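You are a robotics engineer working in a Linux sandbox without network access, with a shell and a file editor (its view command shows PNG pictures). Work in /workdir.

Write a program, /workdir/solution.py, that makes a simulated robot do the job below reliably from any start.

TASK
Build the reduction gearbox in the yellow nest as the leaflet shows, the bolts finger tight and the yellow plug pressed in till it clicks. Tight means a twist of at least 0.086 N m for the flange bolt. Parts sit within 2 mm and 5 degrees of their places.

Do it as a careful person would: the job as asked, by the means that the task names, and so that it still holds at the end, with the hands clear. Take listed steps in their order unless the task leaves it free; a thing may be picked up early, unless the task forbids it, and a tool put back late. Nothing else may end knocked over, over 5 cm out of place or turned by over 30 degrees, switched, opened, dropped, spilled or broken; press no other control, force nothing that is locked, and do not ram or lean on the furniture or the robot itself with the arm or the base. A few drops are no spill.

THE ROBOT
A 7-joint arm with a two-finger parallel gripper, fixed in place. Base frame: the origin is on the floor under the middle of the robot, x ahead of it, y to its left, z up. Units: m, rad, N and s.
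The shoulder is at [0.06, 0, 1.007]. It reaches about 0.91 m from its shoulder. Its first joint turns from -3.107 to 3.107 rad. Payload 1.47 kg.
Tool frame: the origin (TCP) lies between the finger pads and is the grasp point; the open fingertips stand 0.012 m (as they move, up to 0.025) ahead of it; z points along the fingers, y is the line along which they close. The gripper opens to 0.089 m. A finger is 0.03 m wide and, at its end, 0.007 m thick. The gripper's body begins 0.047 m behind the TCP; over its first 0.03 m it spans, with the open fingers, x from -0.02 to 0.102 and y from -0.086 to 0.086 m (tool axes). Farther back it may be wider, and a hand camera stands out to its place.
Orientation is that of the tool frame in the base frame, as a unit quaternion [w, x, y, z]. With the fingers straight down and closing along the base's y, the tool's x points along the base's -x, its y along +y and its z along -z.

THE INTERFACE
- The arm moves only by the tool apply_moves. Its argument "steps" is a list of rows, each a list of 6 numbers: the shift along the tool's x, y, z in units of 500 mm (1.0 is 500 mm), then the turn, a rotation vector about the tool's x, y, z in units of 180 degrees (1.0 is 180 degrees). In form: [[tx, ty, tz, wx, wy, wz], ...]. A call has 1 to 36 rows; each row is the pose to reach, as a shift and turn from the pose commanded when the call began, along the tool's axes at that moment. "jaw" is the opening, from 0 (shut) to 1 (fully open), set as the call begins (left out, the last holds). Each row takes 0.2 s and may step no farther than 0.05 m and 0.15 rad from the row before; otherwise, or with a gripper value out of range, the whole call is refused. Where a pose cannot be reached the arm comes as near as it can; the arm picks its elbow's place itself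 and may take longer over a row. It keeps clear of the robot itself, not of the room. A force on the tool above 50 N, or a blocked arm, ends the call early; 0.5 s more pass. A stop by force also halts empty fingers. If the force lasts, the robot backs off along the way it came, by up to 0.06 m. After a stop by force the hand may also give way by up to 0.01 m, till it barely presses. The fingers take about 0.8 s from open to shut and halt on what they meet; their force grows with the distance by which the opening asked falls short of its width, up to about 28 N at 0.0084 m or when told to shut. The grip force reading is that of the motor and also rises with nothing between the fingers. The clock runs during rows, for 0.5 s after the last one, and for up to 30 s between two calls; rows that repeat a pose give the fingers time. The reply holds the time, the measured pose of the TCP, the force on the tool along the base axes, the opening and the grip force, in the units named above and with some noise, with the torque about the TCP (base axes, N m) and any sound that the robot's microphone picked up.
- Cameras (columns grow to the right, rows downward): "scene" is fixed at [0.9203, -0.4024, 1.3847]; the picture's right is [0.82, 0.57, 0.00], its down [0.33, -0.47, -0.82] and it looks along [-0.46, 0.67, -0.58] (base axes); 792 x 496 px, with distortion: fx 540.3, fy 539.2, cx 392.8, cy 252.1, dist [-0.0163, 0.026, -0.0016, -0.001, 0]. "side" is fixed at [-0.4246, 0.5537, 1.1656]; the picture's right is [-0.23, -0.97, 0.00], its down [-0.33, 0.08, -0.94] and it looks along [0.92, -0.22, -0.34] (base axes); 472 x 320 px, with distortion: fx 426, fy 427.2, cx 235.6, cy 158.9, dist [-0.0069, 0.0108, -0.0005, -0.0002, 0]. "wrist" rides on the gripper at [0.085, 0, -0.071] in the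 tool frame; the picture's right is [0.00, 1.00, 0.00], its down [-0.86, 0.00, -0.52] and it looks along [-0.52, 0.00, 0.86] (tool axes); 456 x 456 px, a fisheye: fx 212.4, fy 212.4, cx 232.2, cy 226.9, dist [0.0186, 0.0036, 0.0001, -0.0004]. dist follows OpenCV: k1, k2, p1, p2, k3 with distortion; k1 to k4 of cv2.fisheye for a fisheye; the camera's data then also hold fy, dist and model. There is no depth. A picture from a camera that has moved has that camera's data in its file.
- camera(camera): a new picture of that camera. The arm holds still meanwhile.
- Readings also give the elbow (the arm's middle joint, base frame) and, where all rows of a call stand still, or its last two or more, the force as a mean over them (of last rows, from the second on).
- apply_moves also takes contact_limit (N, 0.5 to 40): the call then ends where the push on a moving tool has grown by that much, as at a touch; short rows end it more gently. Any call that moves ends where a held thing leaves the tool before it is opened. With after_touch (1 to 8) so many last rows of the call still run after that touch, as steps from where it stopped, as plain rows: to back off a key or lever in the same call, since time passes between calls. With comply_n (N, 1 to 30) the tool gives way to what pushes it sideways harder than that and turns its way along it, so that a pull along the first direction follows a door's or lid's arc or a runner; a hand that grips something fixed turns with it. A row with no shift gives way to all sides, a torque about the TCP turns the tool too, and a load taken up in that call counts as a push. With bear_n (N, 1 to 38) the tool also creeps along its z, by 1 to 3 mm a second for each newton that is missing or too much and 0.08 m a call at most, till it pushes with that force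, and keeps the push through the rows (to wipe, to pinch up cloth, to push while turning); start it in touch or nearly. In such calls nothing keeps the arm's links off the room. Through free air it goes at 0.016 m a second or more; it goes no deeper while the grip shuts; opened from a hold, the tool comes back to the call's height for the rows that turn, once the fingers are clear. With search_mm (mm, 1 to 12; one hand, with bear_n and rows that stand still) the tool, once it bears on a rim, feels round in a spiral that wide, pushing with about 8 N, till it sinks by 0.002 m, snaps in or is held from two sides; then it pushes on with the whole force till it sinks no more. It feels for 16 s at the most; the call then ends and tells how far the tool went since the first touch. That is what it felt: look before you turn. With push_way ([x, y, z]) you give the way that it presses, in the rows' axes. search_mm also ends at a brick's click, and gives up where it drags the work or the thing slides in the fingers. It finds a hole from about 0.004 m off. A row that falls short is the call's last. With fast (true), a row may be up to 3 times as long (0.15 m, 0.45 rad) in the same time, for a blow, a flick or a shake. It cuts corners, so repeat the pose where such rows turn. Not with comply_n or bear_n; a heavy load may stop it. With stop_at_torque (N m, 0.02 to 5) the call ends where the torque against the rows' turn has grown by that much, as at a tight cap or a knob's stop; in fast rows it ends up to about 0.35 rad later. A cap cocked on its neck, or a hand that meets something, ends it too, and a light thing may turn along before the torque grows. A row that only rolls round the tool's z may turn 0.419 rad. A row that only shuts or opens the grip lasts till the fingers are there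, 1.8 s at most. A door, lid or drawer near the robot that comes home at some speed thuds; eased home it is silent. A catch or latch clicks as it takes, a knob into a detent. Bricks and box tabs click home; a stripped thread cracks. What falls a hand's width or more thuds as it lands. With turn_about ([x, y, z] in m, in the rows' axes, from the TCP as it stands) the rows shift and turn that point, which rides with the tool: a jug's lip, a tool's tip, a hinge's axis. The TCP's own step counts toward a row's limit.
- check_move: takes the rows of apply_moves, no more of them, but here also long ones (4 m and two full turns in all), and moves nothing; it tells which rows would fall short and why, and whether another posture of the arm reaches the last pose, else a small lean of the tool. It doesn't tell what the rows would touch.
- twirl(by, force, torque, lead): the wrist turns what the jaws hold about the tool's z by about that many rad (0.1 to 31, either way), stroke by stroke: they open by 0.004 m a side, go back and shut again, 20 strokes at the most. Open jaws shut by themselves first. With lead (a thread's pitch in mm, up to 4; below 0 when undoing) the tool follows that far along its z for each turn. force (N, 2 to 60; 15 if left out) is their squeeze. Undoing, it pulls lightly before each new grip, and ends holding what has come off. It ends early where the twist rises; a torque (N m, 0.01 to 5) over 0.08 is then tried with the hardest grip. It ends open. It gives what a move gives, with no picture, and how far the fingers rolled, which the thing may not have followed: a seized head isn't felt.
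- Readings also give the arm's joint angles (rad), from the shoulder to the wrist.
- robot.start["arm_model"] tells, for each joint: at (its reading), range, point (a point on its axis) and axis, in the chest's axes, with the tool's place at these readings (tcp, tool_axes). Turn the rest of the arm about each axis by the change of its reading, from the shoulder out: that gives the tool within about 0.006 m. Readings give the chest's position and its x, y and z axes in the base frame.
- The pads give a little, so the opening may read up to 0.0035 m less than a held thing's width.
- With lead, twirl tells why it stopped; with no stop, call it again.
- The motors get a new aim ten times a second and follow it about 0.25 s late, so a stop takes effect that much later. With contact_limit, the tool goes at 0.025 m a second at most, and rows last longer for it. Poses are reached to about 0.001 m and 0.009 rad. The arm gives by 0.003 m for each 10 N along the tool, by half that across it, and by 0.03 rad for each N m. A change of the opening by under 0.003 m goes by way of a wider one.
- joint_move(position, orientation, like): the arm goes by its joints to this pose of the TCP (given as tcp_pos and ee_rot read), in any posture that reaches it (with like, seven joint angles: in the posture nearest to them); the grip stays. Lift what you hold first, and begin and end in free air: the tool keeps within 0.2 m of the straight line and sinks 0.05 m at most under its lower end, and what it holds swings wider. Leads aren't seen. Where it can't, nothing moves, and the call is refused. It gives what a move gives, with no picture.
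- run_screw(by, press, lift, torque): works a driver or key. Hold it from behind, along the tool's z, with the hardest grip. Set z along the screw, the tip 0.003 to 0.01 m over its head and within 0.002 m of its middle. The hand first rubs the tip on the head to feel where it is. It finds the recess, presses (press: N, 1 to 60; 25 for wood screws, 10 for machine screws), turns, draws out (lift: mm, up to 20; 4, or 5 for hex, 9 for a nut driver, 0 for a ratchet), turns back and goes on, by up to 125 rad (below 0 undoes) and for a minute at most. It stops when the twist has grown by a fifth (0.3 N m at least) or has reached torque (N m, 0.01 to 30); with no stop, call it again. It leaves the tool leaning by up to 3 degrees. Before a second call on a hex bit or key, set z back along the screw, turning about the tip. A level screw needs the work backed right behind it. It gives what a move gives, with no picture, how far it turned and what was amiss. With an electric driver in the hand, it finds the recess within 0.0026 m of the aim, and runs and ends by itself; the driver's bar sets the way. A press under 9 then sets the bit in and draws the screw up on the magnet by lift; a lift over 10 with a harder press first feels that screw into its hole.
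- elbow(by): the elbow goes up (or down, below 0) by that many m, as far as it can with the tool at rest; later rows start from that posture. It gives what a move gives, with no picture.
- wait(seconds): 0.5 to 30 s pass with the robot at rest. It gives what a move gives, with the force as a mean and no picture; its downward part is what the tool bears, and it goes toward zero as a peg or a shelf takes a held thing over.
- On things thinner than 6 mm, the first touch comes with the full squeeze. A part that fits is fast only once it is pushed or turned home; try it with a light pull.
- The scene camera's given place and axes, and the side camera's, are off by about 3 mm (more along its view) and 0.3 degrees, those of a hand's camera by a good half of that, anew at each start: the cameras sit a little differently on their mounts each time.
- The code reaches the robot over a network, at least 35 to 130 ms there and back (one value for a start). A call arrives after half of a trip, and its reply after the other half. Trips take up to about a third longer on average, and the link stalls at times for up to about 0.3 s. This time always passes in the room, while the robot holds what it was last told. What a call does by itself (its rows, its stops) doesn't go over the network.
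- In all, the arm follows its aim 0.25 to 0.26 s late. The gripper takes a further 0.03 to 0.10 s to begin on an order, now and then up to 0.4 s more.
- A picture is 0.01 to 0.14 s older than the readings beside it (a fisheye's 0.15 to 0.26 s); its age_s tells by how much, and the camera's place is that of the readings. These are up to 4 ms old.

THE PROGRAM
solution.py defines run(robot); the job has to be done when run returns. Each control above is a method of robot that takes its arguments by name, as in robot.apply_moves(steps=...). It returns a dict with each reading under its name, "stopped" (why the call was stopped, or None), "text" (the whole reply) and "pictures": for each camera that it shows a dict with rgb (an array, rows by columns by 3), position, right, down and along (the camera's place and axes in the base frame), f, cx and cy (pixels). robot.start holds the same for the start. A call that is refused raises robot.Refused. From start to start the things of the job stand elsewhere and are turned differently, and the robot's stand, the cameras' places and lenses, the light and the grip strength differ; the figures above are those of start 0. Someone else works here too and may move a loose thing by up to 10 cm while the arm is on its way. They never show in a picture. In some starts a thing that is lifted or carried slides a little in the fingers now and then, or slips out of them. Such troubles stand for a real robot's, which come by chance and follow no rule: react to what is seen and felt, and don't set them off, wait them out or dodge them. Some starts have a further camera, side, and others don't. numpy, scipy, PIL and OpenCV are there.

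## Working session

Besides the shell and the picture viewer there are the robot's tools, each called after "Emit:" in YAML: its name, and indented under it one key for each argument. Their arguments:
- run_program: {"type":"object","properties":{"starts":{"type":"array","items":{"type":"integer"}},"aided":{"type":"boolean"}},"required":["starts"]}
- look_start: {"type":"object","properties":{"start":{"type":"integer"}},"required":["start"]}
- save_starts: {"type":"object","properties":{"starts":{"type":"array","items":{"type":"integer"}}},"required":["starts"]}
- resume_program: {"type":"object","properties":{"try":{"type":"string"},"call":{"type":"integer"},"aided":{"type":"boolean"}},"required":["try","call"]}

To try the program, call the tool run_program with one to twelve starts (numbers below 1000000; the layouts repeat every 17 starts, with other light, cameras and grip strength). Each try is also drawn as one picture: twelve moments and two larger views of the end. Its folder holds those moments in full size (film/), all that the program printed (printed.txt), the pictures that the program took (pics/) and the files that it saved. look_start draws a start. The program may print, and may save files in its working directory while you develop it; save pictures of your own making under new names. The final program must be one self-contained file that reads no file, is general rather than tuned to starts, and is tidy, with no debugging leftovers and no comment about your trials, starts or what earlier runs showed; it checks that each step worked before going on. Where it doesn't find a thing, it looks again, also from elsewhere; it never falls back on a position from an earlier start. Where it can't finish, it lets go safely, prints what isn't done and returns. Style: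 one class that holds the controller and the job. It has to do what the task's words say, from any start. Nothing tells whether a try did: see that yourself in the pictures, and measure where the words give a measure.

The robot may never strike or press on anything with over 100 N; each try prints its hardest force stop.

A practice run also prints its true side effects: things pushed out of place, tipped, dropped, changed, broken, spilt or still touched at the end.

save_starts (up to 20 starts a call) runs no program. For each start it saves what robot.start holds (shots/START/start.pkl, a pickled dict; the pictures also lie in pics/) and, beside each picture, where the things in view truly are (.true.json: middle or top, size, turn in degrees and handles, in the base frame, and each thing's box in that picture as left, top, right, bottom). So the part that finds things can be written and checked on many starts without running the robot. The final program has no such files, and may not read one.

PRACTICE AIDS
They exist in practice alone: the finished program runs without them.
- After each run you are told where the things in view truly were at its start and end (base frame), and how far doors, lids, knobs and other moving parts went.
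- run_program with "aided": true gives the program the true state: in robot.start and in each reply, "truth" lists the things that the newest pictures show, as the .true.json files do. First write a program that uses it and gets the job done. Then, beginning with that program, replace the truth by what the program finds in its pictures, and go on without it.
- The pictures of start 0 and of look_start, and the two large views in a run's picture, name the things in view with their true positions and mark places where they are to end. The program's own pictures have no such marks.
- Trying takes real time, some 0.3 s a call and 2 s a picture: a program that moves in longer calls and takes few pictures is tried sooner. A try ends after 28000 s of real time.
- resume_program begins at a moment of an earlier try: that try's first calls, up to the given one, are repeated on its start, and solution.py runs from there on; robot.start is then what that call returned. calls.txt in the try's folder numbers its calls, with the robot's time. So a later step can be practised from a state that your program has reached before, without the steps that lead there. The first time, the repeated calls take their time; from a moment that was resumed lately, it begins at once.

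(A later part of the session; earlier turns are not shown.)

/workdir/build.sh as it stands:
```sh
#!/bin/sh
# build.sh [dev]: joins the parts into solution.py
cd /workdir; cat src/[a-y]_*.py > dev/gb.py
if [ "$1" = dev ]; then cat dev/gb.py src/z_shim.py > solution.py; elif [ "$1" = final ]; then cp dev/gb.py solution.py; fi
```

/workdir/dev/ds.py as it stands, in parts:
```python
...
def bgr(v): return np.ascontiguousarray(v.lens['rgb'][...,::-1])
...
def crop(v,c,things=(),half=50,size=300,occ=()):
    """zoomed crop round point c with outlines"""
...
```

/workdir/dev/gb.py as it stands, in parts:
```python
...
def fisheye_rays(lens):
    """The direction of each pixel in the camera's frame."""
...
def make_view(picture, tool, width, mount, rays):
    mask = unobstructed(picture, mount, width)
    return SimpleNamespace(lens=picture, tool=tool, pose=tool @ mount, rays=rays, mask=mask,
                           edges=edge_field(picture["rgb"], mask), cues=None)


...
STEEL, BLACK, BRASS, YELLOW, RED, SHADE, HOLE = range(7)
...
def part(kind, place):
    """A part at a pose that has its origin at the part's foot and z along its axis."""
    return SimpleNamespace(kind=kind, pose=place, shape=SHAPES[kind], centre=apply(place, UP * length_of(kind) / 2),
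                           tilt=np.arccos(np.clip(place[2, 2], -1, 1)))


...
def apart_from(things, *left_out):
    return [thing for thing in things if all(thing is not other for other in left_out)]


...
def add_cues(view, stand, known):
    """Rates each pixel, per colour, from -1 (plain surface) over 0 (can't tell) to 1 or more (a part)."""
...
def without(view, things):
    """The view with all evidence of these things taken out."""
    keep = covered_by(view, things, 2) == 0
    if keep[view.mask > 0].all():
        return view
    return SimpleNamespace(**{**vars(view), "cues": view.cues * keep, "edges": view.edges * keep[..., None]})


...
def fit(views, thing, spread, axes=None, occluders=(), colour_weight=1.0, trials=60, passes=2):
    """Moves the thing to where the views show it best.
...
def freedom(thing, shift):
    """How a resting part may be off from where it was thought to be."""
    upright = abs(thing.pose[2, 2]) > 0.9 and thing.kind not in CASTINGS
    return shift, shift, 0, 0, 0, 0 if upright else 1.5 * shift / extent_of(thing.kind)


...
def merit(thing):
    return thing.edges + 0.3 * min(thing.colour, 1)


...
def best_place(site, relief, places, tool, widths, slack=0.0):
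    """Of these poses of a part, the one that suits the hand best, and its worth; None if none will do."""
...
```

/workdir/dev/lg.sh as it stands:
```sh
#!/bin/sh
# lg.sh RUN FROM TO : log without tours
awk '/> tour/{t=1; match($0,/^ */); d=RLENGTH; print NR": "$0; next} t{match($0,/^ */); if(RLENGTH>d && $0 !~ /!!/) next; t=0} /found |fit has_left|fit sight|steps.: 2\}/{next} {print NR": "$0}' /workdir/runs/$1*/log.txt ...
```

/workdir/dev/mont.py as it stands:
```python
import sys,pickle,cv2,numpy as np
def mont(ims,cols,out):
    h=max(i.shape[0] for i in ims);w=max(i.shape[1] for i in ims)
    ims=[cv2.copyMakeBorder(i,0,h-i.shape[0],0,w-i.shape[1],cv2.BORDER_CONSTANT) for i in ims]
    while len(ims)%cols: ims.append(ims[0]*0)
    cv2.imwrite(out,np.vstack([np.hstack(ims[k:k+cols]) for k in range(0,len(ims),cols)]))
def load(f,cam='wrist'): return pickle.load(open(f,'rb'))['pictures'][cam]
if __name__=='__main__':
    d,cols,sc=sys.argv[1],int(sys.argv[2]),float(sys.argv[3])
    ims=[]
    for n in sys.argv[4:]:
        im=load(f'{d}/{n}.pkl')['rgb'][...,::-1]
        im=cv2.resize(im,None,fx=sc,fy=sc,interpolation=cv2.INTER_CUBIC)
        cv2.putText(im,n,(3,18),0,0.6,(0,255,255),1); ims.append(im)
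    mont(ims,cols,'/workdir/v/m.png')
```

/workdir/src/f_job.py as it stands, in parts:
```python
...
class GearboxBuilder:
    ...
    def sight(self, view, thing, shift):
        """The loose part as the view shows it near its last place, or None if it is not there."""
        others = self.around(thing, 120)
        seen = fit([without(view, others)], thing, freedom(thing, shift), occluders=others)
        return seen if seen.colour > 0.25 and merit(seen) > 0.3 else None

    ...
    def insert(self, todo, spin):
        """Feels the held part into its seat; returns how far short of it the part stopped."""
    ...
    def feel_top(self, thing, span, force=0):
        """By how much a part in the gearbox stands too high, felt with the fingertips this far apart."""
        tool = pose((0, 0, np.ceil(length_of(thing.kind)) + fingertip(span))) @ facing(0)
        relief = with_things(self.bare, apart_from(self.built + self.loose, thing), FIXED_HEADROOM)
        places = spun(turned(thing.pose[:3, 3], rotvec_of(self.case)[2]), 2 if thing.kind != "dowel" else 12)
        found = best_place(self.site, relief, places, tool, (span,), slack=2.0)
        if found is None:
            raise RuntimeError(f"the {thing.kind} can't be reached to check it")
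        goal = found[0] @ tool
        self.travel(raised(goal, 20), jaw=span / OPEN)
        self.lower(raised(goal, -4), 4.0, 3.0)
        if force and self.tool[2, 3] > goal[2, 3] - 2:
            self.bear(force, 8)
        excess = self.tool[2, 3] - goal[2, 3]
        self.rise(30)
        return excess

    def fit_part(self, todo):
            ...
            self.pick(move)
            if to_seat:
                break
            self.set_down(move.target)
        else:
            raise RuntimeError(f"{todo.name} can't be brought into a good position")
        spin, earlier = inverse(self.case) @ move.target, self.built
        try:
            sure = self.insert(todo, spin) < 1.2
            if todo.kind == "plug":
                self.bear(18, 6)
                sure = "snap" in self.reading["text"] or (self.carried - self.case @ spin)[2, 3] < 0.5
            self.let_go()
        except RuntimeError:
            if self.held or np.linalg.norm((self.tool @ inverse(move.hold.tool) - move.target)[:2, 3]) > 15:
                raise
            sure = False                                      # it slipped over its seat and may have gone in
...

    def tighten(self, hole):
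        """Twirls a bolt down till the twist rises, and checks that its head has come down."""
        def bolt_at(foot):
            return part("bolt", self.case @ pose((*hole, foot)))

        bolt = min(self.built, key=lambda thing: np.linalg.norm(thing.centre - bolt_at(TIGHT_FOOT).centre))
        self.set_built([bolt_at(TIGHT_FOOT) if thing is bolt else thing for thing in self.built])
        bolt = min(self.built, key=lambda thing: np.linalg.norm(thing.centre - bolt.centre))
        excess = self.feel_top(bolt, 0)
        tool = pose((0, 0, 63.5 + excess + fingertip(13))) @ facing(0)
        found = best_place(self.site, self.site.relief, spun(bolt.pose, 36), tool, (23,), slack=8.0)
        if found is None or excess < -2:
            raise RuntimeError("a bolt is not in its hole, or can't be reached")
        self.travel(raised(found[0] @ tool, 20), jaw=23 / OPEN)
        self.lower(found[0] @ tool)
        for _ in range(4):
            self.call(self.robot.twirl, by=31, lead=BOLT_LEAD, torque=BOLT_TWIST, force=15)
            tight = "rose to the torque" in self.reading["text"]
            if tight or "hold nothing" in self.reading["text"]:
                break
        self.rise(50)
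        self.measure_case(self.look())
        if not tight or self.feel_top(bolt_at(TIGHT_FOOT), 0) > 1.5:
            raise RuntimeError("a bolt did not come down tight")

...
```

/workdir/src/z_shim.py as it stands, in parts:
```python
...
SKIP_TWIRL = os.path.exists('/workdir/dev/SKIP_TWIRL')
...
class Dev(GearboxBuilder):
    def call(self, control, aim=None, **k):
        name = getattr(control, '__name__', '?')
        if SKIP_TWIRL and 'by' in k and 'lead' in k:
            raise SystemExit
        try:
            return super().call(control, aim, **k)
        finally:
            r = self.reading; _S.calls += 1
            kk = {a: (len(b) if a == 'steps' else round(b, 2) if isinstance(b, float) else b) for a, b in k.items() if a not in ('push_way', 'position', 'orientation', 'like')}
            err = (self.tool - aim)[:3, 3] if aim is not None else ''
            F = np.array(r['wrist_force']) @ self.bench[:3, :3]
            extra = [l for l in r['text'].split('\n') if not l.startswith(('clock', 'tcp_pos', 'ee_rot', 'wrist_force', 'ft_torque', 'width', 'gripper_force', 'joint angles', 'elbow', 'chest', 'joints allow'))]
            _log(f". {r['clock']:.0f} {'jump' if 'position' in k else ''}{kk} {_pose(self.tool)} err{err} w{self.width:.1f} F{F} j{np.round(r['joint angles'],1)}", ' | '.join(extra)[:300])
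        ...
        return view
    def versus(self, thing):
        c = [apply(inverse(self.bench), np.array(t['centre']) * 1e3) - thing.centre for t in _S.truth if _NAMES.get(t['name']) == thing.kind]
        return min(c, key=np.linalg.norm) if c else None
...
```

```bash
cd /workdir; n=$(grep -n "> fit_part the spacer" runs/019_start9/log.txt | head -1 | cut -d: -f1); W=200 dev/lg.sh 019_start9 $((n-28)) $((n+36)) | sed -e 's/ j\[[^]]*\]//'; n=$(grep -n "> fit_part a bolt" runs/019_start1/log.txt | head -1 | cut -d: -f1); sed -n "$n,$((n+14))p" runs/019_start1/log.txt | cut -c1-200; grep "found" runs/019_start1/log.txt | tail -8
```

```text
274: > fit_part the drive shafts gear
275: > pick [gear[-308.2 107.3 0. ] tilt0 c0.99 e0.47 a4675 w49 tool [-308.2 107.3 28.7] h-55 lean0 -> [38.3 0.2 69.7] h-85 lean0 worth 19.4]
276: . 305 {steps: 15, jaw: 0.66} [-309.4 105.3 85.9] h-55 lean0 err[-1.3 -1.9 -2.8] w59.1 F[-0.4 0.3 0.6] 
277: . 306 jump{} [-308.4 107.2 88.5] h-55 lean0 err[-0.3 -0. -0.2] w58.7 F[0.2 0.1 0.8] 
279: pic25
281: sight gear[-308.2 107.3 0. ] tilt0 c0.99 e0.47 a4675 => gear[-307.4 108.7 0. ] tilt0 c1.00 e0.36 a2600 true-seen [-1.6 -1.8 0.2]
283: . 308 {steps: 1} [-306.9 108.5 88.4] h-55 lean0 err[ 0.5 -0.1 -0.3] w58.7 F[ 0.3 -0.1 0.2] 
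284: . 312 {steps: 13, cl: 5.0} [-306.9 108.7 28.3] h-55 lean0 err[ 0.5 0.1 -0.4] w58.7 F[-1.2 -0.5 0.5] 
285: . 313 {steps: 1, jaw: 0.0} [-307. 108.9 28.5] h-55 lean0 err[ 0.4 0.3 -0.2] w49.2 F[-0.1 0.1 0.7] 
286: > insert the drive shafts gear [37.5 0. 29. ]
287: . 316 {steps: 14} [ 39.6 0.1 159.2] h-85 lean0 err[ 1.3 -0.1 1.2] w49.2 F[ 0.5 1. -1.8] 
288: . 317 jump{} [ 38.2 0.3 157.3] h-85 lean0 err[-0.1 0.1 -0.7] w49.2 F[ 0.3 -0.2 -1.1] 
289: . 319 {steps: 4, cl: 5.0} [ 39.3 0.3 145.6] h-85 lean0 err[1. 0.1 1.1] w49.2 F[-0.1 0.1 -1. ] 
290: . 323 {steps: 17, cl: 5.0} [37.9 0.3 69.5] h-85 lean0 err[0.5 0.2 1.5] w49.2 F[-0.1 0.3 -0.2] stopped in row 17: TOUCH
291: . 324 {steps: 4, bear_n: 8} [37.9 0.6 69.5] h-85 lean0 err w49.2 F[ 0.4 -3.5 9. ] 
292: = 0.00
293: > let_go
294: . 325 {steps: 1, jaw: 0.63} [37.9 0.3 69.5] h-85 lean0 err[ 0. -0.3 0. ] w55.8 F[-0.4 -0.7 -0.4] 
295: . 327 {steps: 5} [ 37.8 0.2 136.1] h-85 lean0 err[-0.1 -0.4 -3.4] w55.8 F[-0.8 0.2 0.4] 
296: > check_seated the drive shafts gear [gear[-308.2 107.3 0. ] tilt0 c0.99 e0.47 a4675 w49 tool [-308.2 107.2 28.5] h-55 lean0 -> [38.3 0.2 69.5] h-85 lean0 worth 19.4] True
298: pic26
299: fit measure_case case[ 0.9 0.5 12. ] tilt0 c0.00 e0.64 a0
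300: case [ 0.9 0.5 12. ] -0.26 true-seen [-0.9 1.5 0. ] last gear [-0.4 -0.3 0.2]
301: fit check_seated gear[39.8 -0.3 41. ] tilt0 c0.00 e0.28 a0
302: > fit_part the spacer
303: > pick [spacer[ 37.9 -98.6 0. ] tilt0 c1.07 e0.63 a1008 w21 tool [ 38.9 -101.4 29.9] h-70 lean0 -> [38.7 -2.7 82.9] h-85 lean0 worth 16.6]
304: . 331 {steps: 9, jaw: 0.35} [ 40.4 -102.2 86.1] h-70 lean0 err[ 1.5 -0.8 -3.8] w30.4 F[-0.2 -0. -0.2] 
305: . 332 jump{} [ 39. -101.1 90. ] h-70 lean0 err[0.1 0.3 0.1] w30.4 F[-0.1 -0.8 0.7] 
307: pic27
309: sight spacer[ 37.9 -98.6 0. ] tilt0 c1.07 e0.63 a1008 => spacer[ 37.9 -98.7 0. ] tilt0 c1.06 e0.61 a531 true-seen [ 0.1 -0.3 0. ]
313: . 334 {steps: 1} [ 39. -101.1 90. ] h-70 lean0 err[0.1 0.4 0.1] w30.4 F[0.1 0.7 0.9] 
314: . 337 {steps: 13, cl: 5.0} [ 40.1 -101.3 30.7] h-70 lean0 err[1.2 0.2 0.8] w30.4 F[-0.1 -0. 0.1] 
315: . 338 {steps: 1, jaw: 0.0} [ 40.1 -101.3 30.8] h-70 lean0 err[1.2 0.2 0.9] w20.8 F[ 0.6 -0.2 0.6] 
316: > insert the spacer [37.5 0. 41. ]
317: . 341 {steps: 10} [ 39. -2.6 159.8] h-85 lean0 err[ 0.3 0.3 -0.5] w20.8 F[-0.6 -0.4 -0.5] 
318: . 342 jump{} [ 39. -2.7 159.8] h-85 lean0 err[ 0.3 0.2 -0.5] w20.8 F[-0.3 -0.9 -0.7] 
319: . 343 {steps: 4, cl: 5.0} [ 39. -2.3 146.8] h-85 lean0 err[0.3 0.6 0. ] w20.8 F[-0.8 -0.5 0.2] 
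320: . 346 {steps: 14, cl: 5.0} [38.1 -2.8 87.1] h-85 lean0 err[-0.2 0.7 4.8] w20.8 F[ 0.2 -0.7 0.5] stopped in row 14: TOUCH
321: . 348 {steps: 4, bear_n: 8} [38. -2. 86.9] h-85 lean0 err w20.8 F[ 1.1 -2.9 6.6] 
322: . 365 {steps: 4, bear_n: 10, search_mm: 3} [36.7 -2.4 85. ] h-85 lean0 err w20.8 F[ 4.2 -1.3 7.8] | the tool went since the first touch: [-0.0003, 0.0013, -0.0019]
323: = 1.21
324: > let_go
325: . 366 {steps: 1, jaw: 0.31} [37. -2.7 85. ] h-85 lean0 err[ 0.3 -0.3 0. ] w28.1 F[-0.3 0.6 0.6] 
326: . 368 {steps: 5} [ 34.4 -2.7 151.1] h-85 lean0 err[-2.3 -0.3 -3.9] w28.1 F[ 0.3 0.2 -0.4] 
327: > check_seated the spacer [spacer[ 37.9 -98.6 0. ] tilt0 c1.07 e0.63 a1008 w21 tool [ 39. -101.7 30.8] h-70 lean0 -> [38.7 -2.9 83.8] h-85 lean0 worth 16.6] False
329: pic28
330: fit measure_case case[ 0.7 0.4 12. ] tilt0 c0.00 e0.63 a0
331: case [ 0.7 0.4 12. ] -0.18 true-seen [-0.7 2.6 0. ] last spacer [-1.2 -0.3 0. ]
332: fit check_seated spacer[37. 0.6 53. ] tilt0 c0.00 e0.37 a0
333: > feel_top spacer[38.2 0.3 53. ] tilt0 17 15
334: !! the spacer cant be reached to check it
335: !! the spacer cant be reached to check it
336: !! the spacer cant be reached to check it
337: > free_hand
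338: . 370 {steps: 1} [ 34.3 -2.8 152.1] h-85 lean0 err[-2.4 -0.4 -3.9] w28.1 F[ 0.1 -1.2 -0.1] 
> fit_part a bolt
 > pick [bolt[-33.7  80.8   0. ] tilt0 c1.17 e0.42 a819 w13 tool [-33.7  80.8  88.9] h-80 lean0 -> [-70.8   1.4 126.1] h-11 lean0 worth 19.4]
  . 621 {'steps': 15, 'jaw': 0.26} [-34.5  80.2 145.5] h-80 lean0 err[-0.8 -0.5 -3.4] w23.1 F[ 0.8 -0.6 -0.4] j[ 1.1  0.5 -0.2  1.6  0.1  1.  -0.1] 
  . 622 jump{} [-33.6  80.9 149.1] h-80 lean0 err[0.1 0.2 0.2] w23.1 F[ 0.7 -0.1 -0.4] j[ 1.   0.5 -0.1  1.6  0.   1.  -0. ] 
  . 623 {'steps': 2} [-33.7  80.9 148.8] h-80 lean0 err[-0.   0.1 -0.1] w23.1 F[ 0.5 -0.9  0.6] j[ 1.   0.5 -0.1  1.6  0.   1.  -0. ] mean force: [-0.15, 0.13, -0.1]
  pic49
  fit sight bolt[-34.   80.6   0. ] tilt0 c-0.25 e0.46 a405
  sight bolt[-33.7  80.8   0. ] tilt0 c1.17 e0.42 a819 => None true-seen None
  !! the bolt or a part near it is not where it was
 !! the bolt or a part near it is not where it was
> free_hand
 . 624 {'steps': 1} [-33.5  80.9 149.8] h-80 lean0 err[ 0.2  0.2 -0.2] w23.1 F[-0.3  0.8 -0.4] j[ 1.   0.5 -0.1  1.6  0.   1.  -0. ] 
> tour
 . 630 {'steps': 22, 'jaw': 1.0} [-305.    40.   195.2] h50 lean0 err[ 0.3 -0.1  0.8] w88.8 F[0.1 0.3 1.1] j[ 1.1  0.8  0.4  1.1 -0.3  1.3 -1.7] mean force: [-0.32, 0.21, 0.29]
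 . 631 {'by': 0.3} [-305.8   40.7  195.2] h50 lean0 err w88.8 F[-0.2 -0.4 -0.4] j[ 1.4  0.7  0.   1.1 -0.   1.3 -1.8] out of reach, approached as far as the arm can: row 1
found plug[249.   79.8   0. ] tilt0 c0.96 e0.59 a1068
found bolt[255.5 122.4   0. ] tilt0 c1.07 e0.44 a931
found bolt[322.4 -77.4   0. ] tilt0 c1.01 e0.43 a1121
found bolt[-33.9  80.8   0. ] tilt0 c1.14 e0.41 a753
found plug[249.   79.4   0. ] tilt0 c1.00 e0.61 a1695
found bolt[255.5 122.1   0. ] tilt0 c1.05 e0.46 a1143
found bolt[322.4 -77.6   0. ] tilt0 c1.03 e0.46 a1624
found bolt[-33.6  81.1   0. ] tilt0 c1.15 e0.42 a512
```

```bash
cd /workdir; cat >> dev/ds.py <<'EOF'
def runview(run,n,cues=True):
    d=glob.glob(f'/workdir/runs/{run}*')[0]; P=pickle.load(open(f'{d}/views/{n}.pkl','rb'))
    lens=dict(P['lens'],rgb=np.ascontiguousarray(cv2.imread(f'{d}/views/{n}.png')[...,::-1]))
    v=make_view(lens,P['tool'],P['width'],P['mount'],fisheye_rays(lens)); v.P=P
    v.loose=[part(*a) for a in P['loose']]; v.built=[part(*a) for a in P['built']]
    if cues: add_cues(v,P['stand'],v.loose+v.built)
    return v
def cueimg(v,ch=-1):
    c=v.cues[ch]; return np.dstack([(-c).clip(0,1)*255,c.clip(0,1)*255,c.clip(0,1)*255]).astype(np.uint8)
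EOF
cat > dev/t41.py <<'EOF'
from ds import *
v=runview('019_start1',49)
mont([cv2.resize(bgr(v),None,fx=1.4,fy=1.4),cv2.resize(cueimg(v),None,fx=1.4,fy=1.4)],2,'v/m.png')
EOF
python3 dev/t41.py; cat > dev/gaps.py <<'EOF'
import re,sys,glob,collections
G=collections.defaultdict(list); E=collections.defaultdict(list); T=collections.defaultdict(list)
for pat in sys.argv[1:]:
  for f in sorted(glob.glob(f'/workdir/runs/{pat}*/log.txt')):
    cur=None; s=0; ft=None
    for l in open(f):
        m=re.match(r' *> insert (.*?) \[',l)
        if m: cur=m.group(1); s=0; name=cur
        if cur and 'search_mm' in l: s+=1
        m=re.match(r' *= (-?[\d.]+)',l)
        if m and cur: G[cur].append(f"{float(m.group(1)):.1f}"+'s'*s); cur=None
        elif m and ft: T[ft].append(f"{float(m.group(1)):.1f}"); ft=None
        m=re.match(r' *> feel_top (\D*)\[',l)
        if m: ft=m.group(1)
        m=re.match(r' *fit check_seated .* e([-\d.]+) a',l)
        if m: E[name].append(m.group(1))
for k in G: print(k,'| gap',' '.join(G[k]),'| e',' '.join(sorted(E[k])[:5]))
for k in T: print('feel',k,' '.join(T[k]))
EOF
python3 dev/gaps.py 019
```

```text
the case | gap 0.0 -0.5 -0.2 2.2s | e 0.64 0.65 0.65 0.66
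a lower bearing | gap 3.6 0.2 0.4 3.9 0.2 0.5 4.5 0.9 0.0 5.5 0.3 -0.0 | e 0.55 0.55 0.56 0.56 0.56
the drive shaft | gap 0.0 0.4 -0.0 -0.0 | e 0.43 0.43 0.46 0.48
the drive shaft's gear | gap 0.1 -0.0 -0.2 0.0 | e 0.21 0.28 0.28 0.32
the spacer | gap -0.1 -0.3 0.1 1.2s | e 0.35 0.36 0.37 0.37
the layshaft | gap 0.4 0.3 0.4 | e 0.33 0.34 0.37
the layshaft's gear | gap -0.2 -0.2 -0.1 | e 0.38 0.39 0.40
the input shaft | gap 0.7 0.2 0.2 | e 0.32 0.34 0.37
an upper bearing | gap 0.6 0.3 -0.4 0.1 0.3 -0.2 0.5 0.4 -0.2 | e 0.32 0.35 0.41 0.41 0.43
a dowel | gap -0.1 0.0 0.0 -0.1 0.1 0.3 | e 0.55 0.56 0.56 0.58 0.62
the cover | gap 0.0 -0.1 0.2s | e 0.49 0.51 0.52
a bolt | gap -0.2 0.3 0.0 0.5 0.3 0.1 | e 0.38 0.38 0.40 0.41 0.43
the plug | gap 0.9s 0.8s | e 0.68 0.69
feel bearing 0.1 -0.0 -0.2 -0.0
feel bolt 6.0 -0.5 6.0 -0.2 6.2 -0.4 6.1 -0.3 6.0 -0.4 6.2 -0.5
feel case -0.0
```

View /workdir/v/m.png

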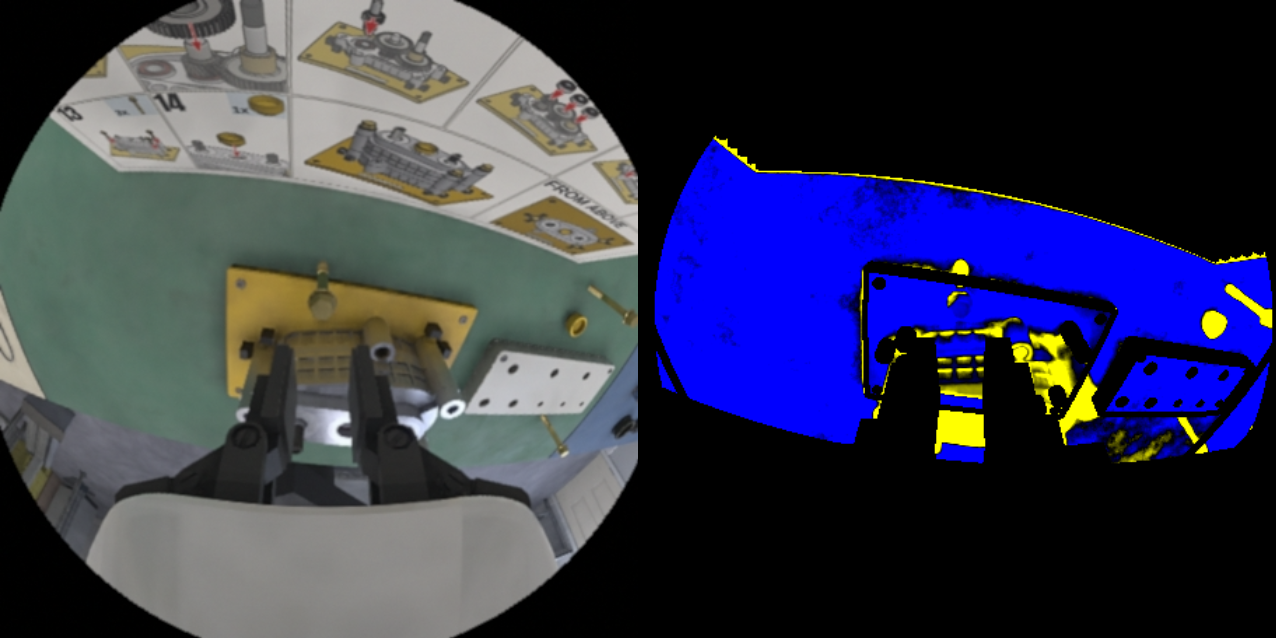

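```bash
cd /workdir; python3 - <<'EOF'
p='src/f_job.py'; s=open(p).read()
s=s.replace("return seen if seen.colour > 0.25 and merit(seen) > 0.3 else None","return seen if seen.edges > 0.33 or seen.colour > 0.25 and merit(seen) > 0.3 else None")
s=s.replace("found = best_place(self.site, relief, places, tool, (span,), slack=2.0)","found = best_place(self.site, relief, places, tool, (span,), slack=4.0)")
s=s.replace("sure = self.insert(todo, spin) < 1.2","sure = self.insert(todo, spin) < 1.5")
open(p,'w').write(s)
p='src/z_shim.py'; s=open(p).read()
s=s.replace("""        if SKIP_TWIRL and 'by' in k and 'lead' in k:
            raise SystemExit
""","")
s=s.replace("    def versus(self","""    def tighten(self, hole):
        if not SKIP_TWIRL: super().tighten(hole)
    def versus(self""")
open(p,'w').write(s)
EOF
touch dev/SKIP_TWIRL; ./build.sh dev; python3 -c "import solution"
```

```text
(no output)
```

Emit:
run_program:
  starts: [0,2,4,8,10,12,15,3]
  aided: true

```text
start 0: the program ran to its end; ended at 725 s after 418 calls; force stops 0; side effects: none; picture: runs/020_start0/film.png
truly, at the start (base frame, m): lower reducer case middle [0.308, 0.446, 0.743], turned -51.0 degrees; reducer cover middle [0.47, 0.515, 0.757], turned -133.0 degrees; sealed ball bearing middle [0.664, 0.051, 0.736], turned -94.0 degrees; sealed ball bearing middle [0.433, 0.327, 0.736], turned -47.0 degrees; sealed ball bearing middle [0.46, 0.194, 0.736], turned 135.0 degrees; sealed ball bearing middle [0.697, 0.335, 0.736], turned -40.0 degrees; sealed ball bearing middle [0.55, 0.218, 0.736], turned -82.0 degrees; sealed ball bearing middle [0.592, 0.14, 0.736], turned -161.0 degrees; splined input shaft middle [0.529, 0.369, 0.786], turned -107.0 degrees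; short layshaft middle [0.731, 0.011, 0.759], turned -51.0 degrees; plain drive shaft middle [0.788, 0.155, 0.784], turned -45.0 degrees; reducer gear middle [0.232, 0.575, 0.736], turned 27.0 degrees; reducer gear middle [0.349, 0.687, 0.736], turned -135.0 degrees; brass spacer tube middle [0.387, 0.592, 0.739], turned 121.0 degrees; black dowel middle [0.67, 0.366, 0.741], turned -121.0 degrees; black dowel middle [0.798, 0.223, 0.741], turned -2.0 degrees
truly, at the end (base frame, m): lower reducer case middle [0.551, 0.368, 0.755], turned -45.0 degrees; reducer cover middle [0.552, 0.369, 0.795], turned -45.0 degrees; sealed ball bearing middle [0.524, 0.393, 0.762], turned -142.0 degrees; sealed ball bearing middle [0.551, 0.367, 0.807], turned -127.0 degrees; sealed ball bearing middle [0.577, 0.34, 0.807], turned 106.0 degrees; sealed ball bearing middle [0.524, 0.393, 0.808], turned 82.0 degrees; sealed ball bearing middle [0.577, 0.34, 0.762], turned -157.0 degrees; sealed ball bearing middle [0.551, 0.366, 0.762], turned 142.0 degrees; splined input shaft middle [0.524, 0.393, 0.8], turned -160.0 degrees; short layshaft middle [0.551, 0.367, 0.785], turned -100.0 degrees; plain drive shaft middle [0.577, 0.34, 0.8], turned -19.0 degrees; reducer gear middle [0.577, 0.34, 0.777], turned -13.0 degrees; reducer gear middle [0.551, 0.367, 0.793], turned -89.0 degrees; brass spacer tube middle [0.577, 0.34, 0.792], turned 97.0 degrees; black dowel middle [0.592, 0.382, 0.767], turned -112.0 degrees; black dowel middle [0.504, 0.362, 0.767], turned -44.0 degrees
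The gearbox is built, with its bolts tight and its plug in.
clock 725 calls 417 pics 56 cpu 68

start 2: the program ran to its end; ended at 1153 s after 692 calls; force stops 0; side effects: none; picture: runs/020_start2/film.png
truly, at the start (base frame, m): lower reducer case middle [0.201, 0.505, 0.743], turned -52.0 degrees; reducer cover middle [0.281, 0.605, 0.757], turned -47.0 degrees; sealed ball bearing middle [0.355, 0.262, 0.736], turned -129.0 degrees; sealed ball bearing middle [0.338, 0.327, 0.736], turned -19.0 degrees; sealed ball bearing middle [0.768, 0.337, 0.736], turned 16.0 degrees; sealed ball bearing middle [0.644, 0.014, 0.736], turned 53.0 degrees; sealed ball bearing middle [0.723, 0.277, 0.736], turned -29.0 degrees; sealed ball bearing middle [0.546, 0.123, 0.736], turned -67.0 degrees; splined input shaft middle [0.577, 0.178, 0.774], turned -160.0 degrees; short layshaft middle [0.607, 0.05, 0.759], turned 115.0 degrees; plain drive shaft middle [0.682, 0.191, 0.784], turned -45.0 degrees; reducer gear middle [0.344, 0.718, 0.736], turned 105.0 degrees; reducer gear middle [0.167, 0.688, 0.736], turned 169.0 degrees; brass spacer tube middle [0.41, 0.291, 0.739], turned 79.0 degrees; black dowel middle [0.636, 0.129, 0.741], turned -118.0 degrees; black dowel middle [0.411, 0.351, 0.753], turned -83.0 degrees
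truly, at the end (base frame, m): lower reducer case middle [0.445, 0.404, 0.755], turned -45.0 degrees; reducer cover middle [0.446, 0.404, 0.795], turned -45.0 degrees; sealed ball bearing middle [0.445, 0.402, 0.762], turned -36.0 degrees; sealed ball bearing middle [0.418, 0.429, 0.762], turned 68.0 degrees; sealed ball bearing middle [0.418, 0.429, 0.808], turned 52.0 degrees; sealed ball bearing middle [0.472, 0.376, 0.807], turned 51.0 degrees; sealed ball bearing middle [0.445, 0.402, 0.807], turned 62.0 degrees; sealed ball bearing middle [0.471, 0.376, 0.762], turned -131.0 degrees; splined input shaft middle [0.418, 0.429, 0.8], turned -74.0 degrees; short layshaft middle [0.445, 0.402, 0.785], turned -119.0 degrees; plain drive shaft middle [0.472, 0.376, 0.8], turned -15.0 degrees; reducer gear middle [0.445, 0.402, 0.793], turned 166.0 degrees; reducer gear middle [0.472, 0.376, 0.777], turned 109.0 degrees; brass spacer tube middle [0.471, 0.376, 0.792], turned 89.0 degrees; black dowel middle [0.398, 0.398, 0.767], turned -112.0 degrees; black dowel middle [0.486, 0.418, 0.767], turned -84.0 degrees
Setback: the dowel or a part near it is not where it was.
Setback: the dowel or a part near it is not where it was.
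Setback: the dowel or a part near it is not where it was.
Setback: the dowel or a part near it is not where it was.
Setback: the dowel or a part near it is not where it was.
The gearbox is built, with its bolts tight and its plug in.
clock 1153 calls 691 pics 119 cpu 150

start 4: the program ran to its end; ended at 1086 s after 604 calls; force stops 0; side effects: none; picture: runs/020_start4/film.png
truly, at the start (base frame, m): lower reducer case middle [0.133, 0.422, 0.743], turned -85.0 degrees; reducer cover middle [0.223, 0.733, 0.757], turned 45.0 degrees; sealed ball bearing middle [0.328, 0.521, 0.736], turned 75.0 degrees; sealed ball bearing middle [0.311, 0.27, 0.736], turned 67.0 degrees; sealed ball bearing middle [0.207, 0.273, 0.736], turned -25.0 degrees; sealed ball bearing middle [0.613, 0.125, 0.736], turned -149.0 degrees; sealed ball bearing middle [0.649, 0.178, 0.736], turned 104.0 degrees; sealed ball bearing middle [0.679, 0.366, 0.736], turned 110.0 degrees; splined input shaft middle [0.386, 0.415, 0.786], turned -168.0 degrees; short layshaft middle [0.379, 0.081, 0.759], turned 63.0 degrees; plain drive shaft middle [0.54, 0.191, 0.784], turned -45.0 degrees; reducer gear middle [0.126, 0.773, 0.736], turned -116.0 degrees; reducer gear middle [0.011, 0.593, 0.736], turned 37.0 degrees; brass spacer tube middle [0.235, 0.215, 0.739], turned 4.0 degrees; black dowel middle [0.373, 0.17, 0.741], turned 45.0 degrees; black dowel middle [0.484, 0.388, 0.741], turned 143.0 degrees
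truly, at the end (base frame, m): lower reducer case middle [0.304, 0.403, 0.755], turned -45.0 degrees; reducer cover middle [0.304, 0.404, 0.795], turned -45.0 degrees; sealed ball bearing middle [0.33, 0.374, 0.807], turned -43.0 degrees; sealed ball bearing middle [0.303, 0.401, 0.807], turned 143.0 degrees; sealed ball bearing middle [0.276, 0.427, 0.762], turned 53.0 degrees; sealed ball bearing middle [0.33, 0.374, 0.762], turned -5.0 degrees; sealed ball bearing middle [0.303, 0.401, 0.762], turned -132.0 degrees; sealed ball bearing middle [0.277, 0.427, 0.808], turned -8.0 degrees; splined input shaft middle [0.276, 0.427, 0.8], turned -105.0 degrees; short layshaft middle [0.303, 0.401, 0.785], turned -168.0 degrees; plain drive shaft middle [0.33, 0.374, 0.8], turned -11.0 degrees; reducer gear middle [0.303, 0.401, 0.793], turned -86.0 degrees; reducer gear middle [0.33, 0.374, 0.777], turned -2.0 degrees; brass spacer tube middle [0.33, 0.374, 0.792], turned 9.0 degrees; black dowel middle [0.344, 0.417, 0.767], turned 62.0 degrees; black dowel middle [0.256, 0.397, 0.767], turned 13.0 degrees
Setback: the spacer does not sit right.
Setback: the arm did not get where it was sent.
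Setback: the arm did not get where it was sent.
The gearbox is built, with its bolts tight and its plug in.
clock 1086 calls 603 pics 92 cpu 119

start 8: the program ran to its end; ended at 780 s after 472 calls; force stops 0; side effects: none; picture: runs/020_start8/film.png
truly, at the start (base frame, m): lower reducer case middle [0.094, 0.496, 0.743], turned -43.0 degrees; reducer cover middle [0.258, 0.625, 0.757], turned -46.0 degrees; sealed ball bearing middle [0.319, 0.331, 0.736], turned -47.0 degrees; sealed ball bearing middle [0.574, 0.095, 0.736], turned -109.0 degrees; sealed ball bearing middle [0.416, 0.172, 0.736], turned -73.0 degrees; sealed ball bearing middle [0.558, 0.336, 0.736], turned 88.0 degrees; sealed ball bearing middle [0.691, 0.255, 0.736], turned -151.0 degrees; sealed ball bearing middle [0.562, -0.005, 0.736], turned -51.0 degrees; splined input shaft middle [0.392, 0.335, 0.786], turned 131.0 degrees; short layshaft middle [0.406, 0.178, 0.771], turned -3.0 degrees; plain drive shaft middle [0.611, 0.191, 0.784], turned -45.0 degrees; reducer gear middle [-0.004, 0.625, 0.736], turned -72.0 degrees; reducer gear middle [0.236, 0.783, 0.736], turned 71.0 degrees; brass spacer tube middle [0.163, 0.751, 0.739], turned 101.0 degrees; black dowel middle [0.19, 0.337, 0.741], turned 179.0 degrees; black dowel middle [0.546, 0.037, 0.741], turned 72.0 degrees
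truly, at the end (base frame, m): lower reducer case middle [0.375, 0.404, 0.755], turned -45.0 degrees; reducer cover middle [0.376, 0.404, 0.795], turned -45.0 degrees; sealed ball bearing middle [0.348, 0.428, 0.808], turned -101.0 degrees; sealed ball bearing middle [0.375, 0.402, 0.807], turned -28.0 degrees; sealed ball bearing middle [0.402, 0.375, 0.807], turned -3.0 degrees; sealed ball bearing middle [0.375, 0.401, 0.762], turned -146.0 degrees; sealed ball bearing middle [0.348, 0.428, 0.762], turned -37.0 degrees; sealed ball bearing middle [0.401, 0.375, 0.762], turned 109.0 degrees; splined input shaft middle [0.348, 0.428, 0.8], turned -170.0 degrees; short layshaft middle [0.375, 0.402, 0.785], turned 101.0 degrees; plain drive shaft middle [0.402, 0.375, 0.8], turned -15.0 degrees; reducer gear middle [0.401, 0.375, 0.777], turned -117.0 degrees; reducer gear middle [0.375, 0.402, 0.793], turned 116.0 degrees; brass spacer tube middle [0.402, 0.375, 0.792], turned 41.0 degrees; black dowel middle [0.328, 0.397, 0.767], turned -46.0 degrees; black dowel middle [0.416, 0.417, 0.767], turned 111.0 degrees
Setback: the plug could not be gripped.
The gearbox is built, with its bolts tight and its plug in.
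clock 780 calls 471 pics 67 cpu 69

start 10: the program ran to its end; ended at 1621 s after 850 calls; force stops 1, the hardest at 50 N; side effects: none; picture: runs/020_start10/film.png
truly, at the start (base frame, m): lower reducer case middle [0.189, 0.512, 0.743], turned 47.0 degrees; reducer cover middle [0.244, 0.343, 0.757], turned -35.0 degrees; sealed ball bearing middle [0.399, 0.211, 0.736], turned -148.0 degrees; sealed ball bearing middle [0.349, 0.238, 0.736], turned 158.0 degrees; sealed ball bearing middle [0.691, 0.329, 0.736], turned -6.0 degrees; sealed ball bearing middle [0.521, 0.372, 0.736], turned -154.0 degrees; sealed ball bearing middle [0.685, 0.209, 0.736], turned 114.0 degrees; sealed ball bearing middle [0.587, 0.061, 0.736], turned 142.0 degrees; splined input shaft middle [0.525, 0.163, 0.774], turned -117.0 degrees; short layshaft middle [0.417, 0.183, 0.742], turned -46.0 degrees; plain drive shaft middle [0.611, 0.191, 0.784], turned -45.0 degrees; reducer gear middle [0.233, 0.65, 0.736], turned -159.0 degrees; reducer gear middle [0.092, 0.588, 0.736], turned 139.0 degrees; brass spacer tube middle [0.066, 0.466, 0.739], turned -144.0 degrees; black dowel middle [0.423, 0.256, 0.736], turned 34.0 degrees; black dowel middle [0.619, 0.092, 0.741], turned -125.0 degrees
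truly, at the end (base frame, m): lower reducer case middle [0.375, 0.404, 0.755], turned -45.0 degrees; reducer cover middle [0.375, 0.404, 0.795], turned -45.0 degrees; sealed ball bearing middle [0.401, 0.375, 0.807], turned 174.0 degrees; sealed ball bearing middle [0.401, 0.375, 0.762], turned -159.0 degrees; sealed ball bearing middle [0.374, 0.402, 0.807], turned -128.0 degrees; sealed ball bearing middle [0.374, 0.402, 0.762], turned -54.0 degrees; sealed ball bearing middle [0.348, 0.428, 0.762], turned -126.0 degrees; sealed ball bearing middle [0.348, 0.428, 0.808], turned -42.0 degrees; splined input shaft middle [0.348, 0.428, 0.8], turned -19.0 degrees; short layshaft middle [0.374, 0.402, 0.785], turned 53.0 degrees; plain drive shaft middle [0.401, 0.376, 0.8], turned -8.0 degrees; reducer gear middle [0.401, 0.376, 0.777], turned -176.0 degrees; reducer gear middle [0.375, 0.402, 0.793], turned -168.0 degrees; brass spacer tube middle [0.401, 0.376, 0.792], turned -176.0 degrees; black dowel middle [0.328, 0.397, 0.767], turned 42.0 degrees; black dowel middle [0.415, 0.417, 0.767], turned -34.0 degrees
Setback: the bearing slipped out of the fingers.
Setback: the layshaft slipped out of the fingers.
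Setback: the layshaft did not stay where it was put.
Setback: the gear slipped out of the fingers.
Setback: the cover does not go into its place.
The gearbox is built, with its bolts tight and its plug in.
clock 1621 calls 849 pics 136 cpu 232

start 12: the program ran to its end; ended at 832 s after 473 calls; force stops 0; side effects: none; picture: runs/020_start12/film.png
truly, at the start (base frame, m): lower reducer case middle [0.09, 0.449, 0.743], turned -54.0 degrees; reducer cover middle [0.245, 0.708, 0.757], turned 60.0 degrees; sealed ball bearing middle [0.202, 0.256, 0.736], turned 120.0 degrees; sealed ball bearing middle [0.259, 0.294, 0.736], turned -12.0 degrees; sealed ball bearing middle [0.476, -0.002, 0.736], turned 103.0 degrees; sealed ball bearing middle [0.485, 0.355, 0.736], turned -112.0 degrees; sealed ball bearing middle [0.586, 0.017, 0.736], turned 12.0 degrees; sealed ball bearing middle [0.499, 0.075, 0.736], turned 100.0 degrees; splined input shaft middle [0.166, 0.324, 0.774], turned 119.0 degrees; short layshaft middle [0.299, 0.25, 0.742], turned 68.0 degrees; plain drive shaft middle [0.576, 0.155, 0.784], turned -45.0 degrees; reducer gear middle [-0.055, 0.526, 0.736], turned -103.0 degrees; reducer gear middle [0.157, 0.591, 0.736], turned -4.0 degrees; brass spacer tube middle [0.297, 0.219, 0.739], turned -142.0 degrees; black dowel middle [0.414, 0.447, 0.741], turned 34.0 degrees; black dowel middle [0.313, 0.119, 0.741], turned -78.0 degrees
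truly, at the end (base frame, m): lower reducer case middle [0.338, 0.369, 0.755], turned -45.0 degrees; reducer cover middle [0.339, 0.369, 0.795], turned -46.0 degrees; sealed ball bearing middle [0.337, 0.367, 0.762], turned -165.0 degrees; sealed ball bearing middle [0.338, 0.367, 0.807], turned 59.0 degrees; sealed ball bearing middle [0.364, 0.34, 0.807], turned -172.0 degrees; sealed ball bearing middle [0.311, 0.394, 0.808], turned 3.0 degrees; sealed ball bearing middle [0.364, 0.34, 0.762], turned 143.0 degrees; sealed ball bearing middle [0.311, 0.393, 0.762], turned -135.0 degrees; splined input shaft middle [0.311, 0.393, 0.8], turned 153.0 degrees; short layshaft middle [0.338, 0.367, 0.785], turned 136.0 degrees; plain drive shaft middle [0.364, 0.34, 0.8], turned -12.0 degrees; reducer gear middle [0.338, 0.367, 0.793], turned -89.0 degrees; reducer gear middle [0.364, 0.34, 0.777], turned -35.0 degrees; brass spacer tube middle [0.364, 0.34, 0.792], turned -168.0 degrees; black dowel middle [0.291, 0.363, 0.767], turned 140.0 degrees; black dowel middle [0.379, 0.382, 0.767], turned -63.0 degrees
Setback: the bearing slipped out of the fingers.
The gearbox is built, with its bolts tight and its plug in.
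clock 832 calls 472 pics 67 cpu 83

start 15: the program ran to its end; ended at 871 s after 475 calls; force stops 0; side effects: none; picture: runs/020_start15/film.png
truly, at the start (base frame, m): lower reducer case middle [0.094, 0.483, 0.743], turned 137.0 degrees; reducer cover middle [0.224, 0.782, 0.757], turned -61.0 degrees; sealed ball bearing middle [0.2, 0.525, 0.736], turned -30.0 degrees; sealed ball bearing middle [0.378, 0.159, 0.736], turned 59.0 degrees; sealed ball bearing middle [0.365, 0.29, 0.736], turned 111.0 degrees; sealed ball bearing middle [0.263, 0.272, 0.736], turned -177.0 degrees; sealed ball bearing middle [0.516, 0.316, 0.736], turned -11.0 degrees; sealed ball bearing middle [0.546, 0.04, 0.736], turned -113.0 degrees; splined input shaft middle [0.583, 0.057, 0.742], turned 50.0 degrees; short layshaft middle [0.279, 0.395, 0.771], turned -126.0 degrees; plain drive shaft middle [0.54, 0.191, 0.784], turned -45.0 degrees; reducer gear middle [0.106, 0.693, 0.736], turned -165.0 degrees; reducer gear middle [-0.007, 0.667, 0.736], turned -78.0 degrees; brass spacer tube middle [0.3, 0.218, 0.739], turned 70.0 degrees; black dowel middle [0.496, 0.082, 0.741], turned 114.0 degrees; black dowel middle [0.337, 0.51, 0.736], turned 145.0 degrees
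truly, at the end (base frame, m): lower reducer case middle [0.303, 0.404, 0.755], turned -45.0 degrees; reducer cover middle [0.304, 0.405, 0.795], turned -45.0 degrees; sealed ball bearing middle [0.276, 0.429, 0.762], turned 26.0 degrees; sealed ball bearing middle [0.303, 0.402, 0.762], turned 169.0 degrees; sealed ball bearing middle [0.277, 0.429, 0.808], turned -119.0 degrees; sealed ball bearing middle [0.303, 0.402, 0.807], turned -83.0 degrees; sealed ball bearing middle [0.329, 0.376, 0.762], turned 113.0 degrees; sealed ball bearing middle [0.329, 0.376, 0.807], turned -23.0 degrees; splined input shaft middle [0.277, 0.429, 0.8], turned 53.0 degrees; short layshaft middle [0.303, 0.402, 0.785], turned -57.0 degrees; plain drive shaft middle [0.329, 0.376, 0.8], turned -11.0 degrees; reducer gear middle [0.303, 0.403, 0.793], turned -130.0 degrees; reducer gear middle [0.328, 0.376, 0.777], turned -118.0 degrees; brass spacer tube middle [0.328, 0.376, 0.792], turned 85.0 degrees; black dowel middle [0.344, 0.418, 0.767], turned 150.0 degrees; black dowel middle [0.256, 0.398, 0.767], turned -137.0 degrees
The gearbox is built, with its bolts tight and its plug in.
clock 871 calls 474 pics 62 cpu 98

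start 3: the program ran to its end; ended at 832 s after 470 calls; force stops 0; side effects: none; picture: runs/020_start3/film.png
truly, at the start (base frame, m): lower reducer case middle [0.159, 0.568, 0.743], turned -49.0 degrees; reducer cover middle [0.27, 0.719, 0.757], turned -48.0 degrees; sealed ball bearing middle [0.368, 0.368, 0.736], turned 138.0 degrees; sealed ball bearing middle [0.68, 0.389, 0.736], turned 133.0 degrees; sealed ball bearing middle [0.225, 0.461, 0.736], turned -95.0 degrees; sealed ball bearing middle [0.405, 0.299, 0.736], turned -30.0 degrees; sealed ball bearing middle [0.491, 0.226, 0.736], turned -114.0 degrees; sealed ball bearing middle [0.569, 0.199, 0.736], turned -9.0 degrees; splined input shaft middle [0.267, 0.603, 0.774], turned -172.0 degrees; short layshaft middle [0.73, 0.308, 0.759], turned 23.0 degrees; plain drive shaft middle [0.646, 0.297, 0.784], turned -45.0 degrees; reducer gear middle [0.13, 0.767, 0.736], turned -59.0 degrees; reducer gear middle [0.028, 0.665, 0.736], turned -141.0 degrees; brass spacer tube middle [0.305, 0.417, 0.739], turned 52.0 degrees; black dowel middle [0.468, 0.593, 0.741], turned -123.0 degrees; black dowel middle [0.456, 0.497, 0.753], turned 80.0 degrees
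truly, at the end (base frame, m): lower reducer case middle [0.409, 0.51, 0.755], turned -45.0 degrees; reducer cover middle [0.409, 0.511, 0.795], turned -45.0 degrees; sealed ball bearing middle [0.382, 0.534, 0.762], turned -136.0 degrees; sealed ball bearing middle [0.382, 0.535, 0.808], turned -146.0 degrees; sealed ball bearing middle [0.435, 0.482, 0.807], turned -63.0 degrees; sealed ball bearing middle [0.408, 0.508, 0.762], turned 67.0 degrees; sealed ball bearing middle [0.435, 0.482, 0.762], turned -8.0 degrees; sealed ball bearing middle [0.408, 0.508, 0.807], turned 83.0 degrees; splined input shaft middle [0.382, 0.535, 0.8], turned -136.0 degrees; short layshaft middle [0.409, 0.508, 0.785], turned -102.0 degrees; plain drive shaft middle [0.435, 0.482, 0.8], turned -20.0 degrees; reducer gear middle [0.409, 0.508, 0.793], turned -24.0 degrees; reducer gear middle [0.435, 0.482, 0.777], turned 174.0 degrees; brass spacer tube middle [0.435, 0.482, 0.792], turned -33.0 degrees; black dowel middle [0.362, 0.504, 0.767], turned -7.0 degrees; black dowel middle [0.449, 0.524, 0.767], turned 121.0 degrees
Setback: the bearing could not be gripped.
The gearbox is built, with its bolts tight and its plug in.
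clock 832 calls 469 pics 67 cpu 92
```

```bash
cd /workdir; cp dev/gb.py dev/gb_v020.py; python3 dev/gaps.py 020; cat > dev/sb.sh <<'EOF'
#!/bin/sh
# sb.sh RUN N BEFORE AFTER: context of the Nth setback
f=$(ls /workdir/runs/$1*/log.txt); n=$(grep -n "^ !!" $f | sed -n "${2}p" | cut -d: -f1)
/workdir/dev/lg.sh $1 $((n-${3:-16})) $((n+${4:-0})) | sed -e "${J:-s/ j\[[^]]*\]//}" -e 's/out of reach, approached as far as the arm can/OOR/'
EOF
chmod +x dev/sb.sh; f=runs/020_start2/log.txt; n=$(grep -n "^ !!" $f | head -1 | cut -d: -f1); sed -n "$((n-12)),${n}p" $f | cut -c1-170 | grep -v " \. "
```

```text
the case | gap -0.4 -0.2 -0.2 -0.2 -0.1 -0.2 -0.2 0.1 | e 0.64 0.64 0.64 0.65 0.65
a lower bearing | gap 4.4 0.5 0.6 3.5 0.8 -0.2 5.0 0.1 0.7 5.8 -0.3 0.5 4.5 0.3 5.8 4.1 -0.2 0.1 3.8 -0.1 0.5 4.2 0.5 -0.3 | e 0.36 0.47 0.52 0.53 0.54
the drive shaft | gap -0.1 -0.1 -0.2 -0.0 -0.2 -0.0 0.2 -0.1 | e 0.42 0.42 0.43 0.43 0.45
the drive shaft's gear | gap -0.1 0.1 0.0 -0.2 -0.2 -0.1 -0.1 0.3 | e 0.30 0.33 0.33 0.33 0.35
the spacer | gap 0.0 -0.1 -0.4 -0.3 -0.4 0.0 -3.5 0.0 -0.1 | e 0.24 0.33 0.34 0.36 0.36
the layshaft | gap 0.3 0.4 0.5 0.6 0.8 0.4 0.5 0.7 | e 0.32 0.34 0.34 0.35 0.38
the layshaft's gear | gap 0.1 0.2 -0.2 0.0 -0.1 -0.1 -0.3 0.3 | e 0.36 0.38 0.39 0.43 0.43
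the input shaft | gap 0.3 -0.1s 0.4 0.4 0.3 0.6 0.5 0.2 | e 0.35 0.35 0.37 0.37 0.37
an upper bearing | gap 0.4 0.4 -0.0 0.6 0.8s -0.1s 0.3 0.3 -0.1 0.1 0.3 0.2 0.3 0.5 -0.0 0.4 0.4 -0.0 0.3 1.1s -1.0s 0.5 0.4 -0.2 | e 0.29 0.30 0.30 0.31 0.32
a dowel | gap 0.1 -0.3 -0.2 -0.2 -0.0 -0.1 0.0 -0.0 0.1 -0.2 -0.3 -0.6s -0.2 -0.4 0.1 -0.3 | e 0.51 0.58 0.58 0.59 0.60
the cover | gap -0.2 0.0s -0.5 -0.1 -0.4 -0.1 0.0 -0.3 | e 0.48 0.49 0.50 0.51 0.56
a bolt | gap 0.3 0.0 0.1 -0.2 0.3 0.3 -0.2 -0.1 -0.3 0.3 0.2 -0.1 -0.4 -0.0 0.0 0.3 0.0 -0.0 -0.7s -0.0 0.6 0.2 0.3 0.3 | e 0.32 0.34 0.34 0.37 0.38
the plug | gap -0.2s 1.3s 1.1s 0.1s 0.1s 0.5s -0.0s 0.2s | e 0.62 0.65 0.66 0.67 0.67
feel bearing -0.1 -0.0 0.1 -0.1 0.1 -0.0 -0.0 -0.1 -0.0
  fit measure_case case[-0.3  0.6 12. ] tilt0 c0.00 e0.59 a0
  case [-0.3  0.6 12. ] -0.15 true-seen [-0.8  1.7  0. ] last dowel [-0.6 -0.1  0.4]
  fit check_seated dowel[17.5 41.6 26. ] tilt0 c0.00 e0.60 a0
> fit_part a dowel
 > pick [dowel[328.  -57.1   0. ] tilt0 c0.85 e0.43 a403 w11 tool [328.  -66.3  41.5] h-90 lean10 -> [-29.6 -44.5  67.5] h-85 lean10 worth -0.8]
  pic43
  fit sight dowel[328.  -57.9   0. ] tilt0 c0.29 e0.21 a272
  sight dowel[328.  -57.1   0. ] tilt0 c0.85 e0.43 a403 => None true-seen [0.4 0.1 0.4]
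  !! the dowel or a part near it is not where it was
 !! the dowel or a part near it is not where it was
```

```bash
cd /workdir; grep "fit sight dowel" runs/020_start2/log.txt; cat > dev/t41.py <<'EOF'
from ds import *
v=runview('020_start2',43)
t=[t for t in v.loose if t.kind=='dowel'][0]
s=fit([without(v,apart_from(v.loose+v.built,t))],t,freedom(t,2.0))
c=crop(v,t.centre,[],40,420); c2=crop(v,t.centre,[s],40,420)
v.lens=dict(v.lens,rgb=cueimg(v,BLACK)[...,::-1]); c3=crop(v,t.centre,[s],40,420)
mont([c,c2,c3],3,'v/m.png')
EOF
python3 dev/t41.py
```

```text
  fit sight dowel[ 12.8 -59.1  12. ] tilt0 c0.98 e0.65 a240
  fit sight dowel[ 180.2 -129.     0. ] tilt0 c1.17 e0.67 a256
  fit sight dowel[ 180.2 -129.     0. ] tilt0 c1.20 e0.65 a260
  fit sight dowel[328.  -57.9   0. ] tilt0 c0.29 e0.21 a272
  fit sight dowel[328.2 -58.2   0. ] tilt0 c0.20 e0.19 a268
  fit sight dowel[328.2 -57.6   0. ] tilt0 c0.18 e0.22 a276
  fit sight dowel[328.3 -57.2   0. ] tilt0 c0.20 e0.30 a276
  fit sight dowel[328.1 -57.2   0. ] tilt0 c0.20 e0.28 a272
  fit sight dowel[328.3 -57.2   0. ] tilt0 c0.26 e0.28 a284
```

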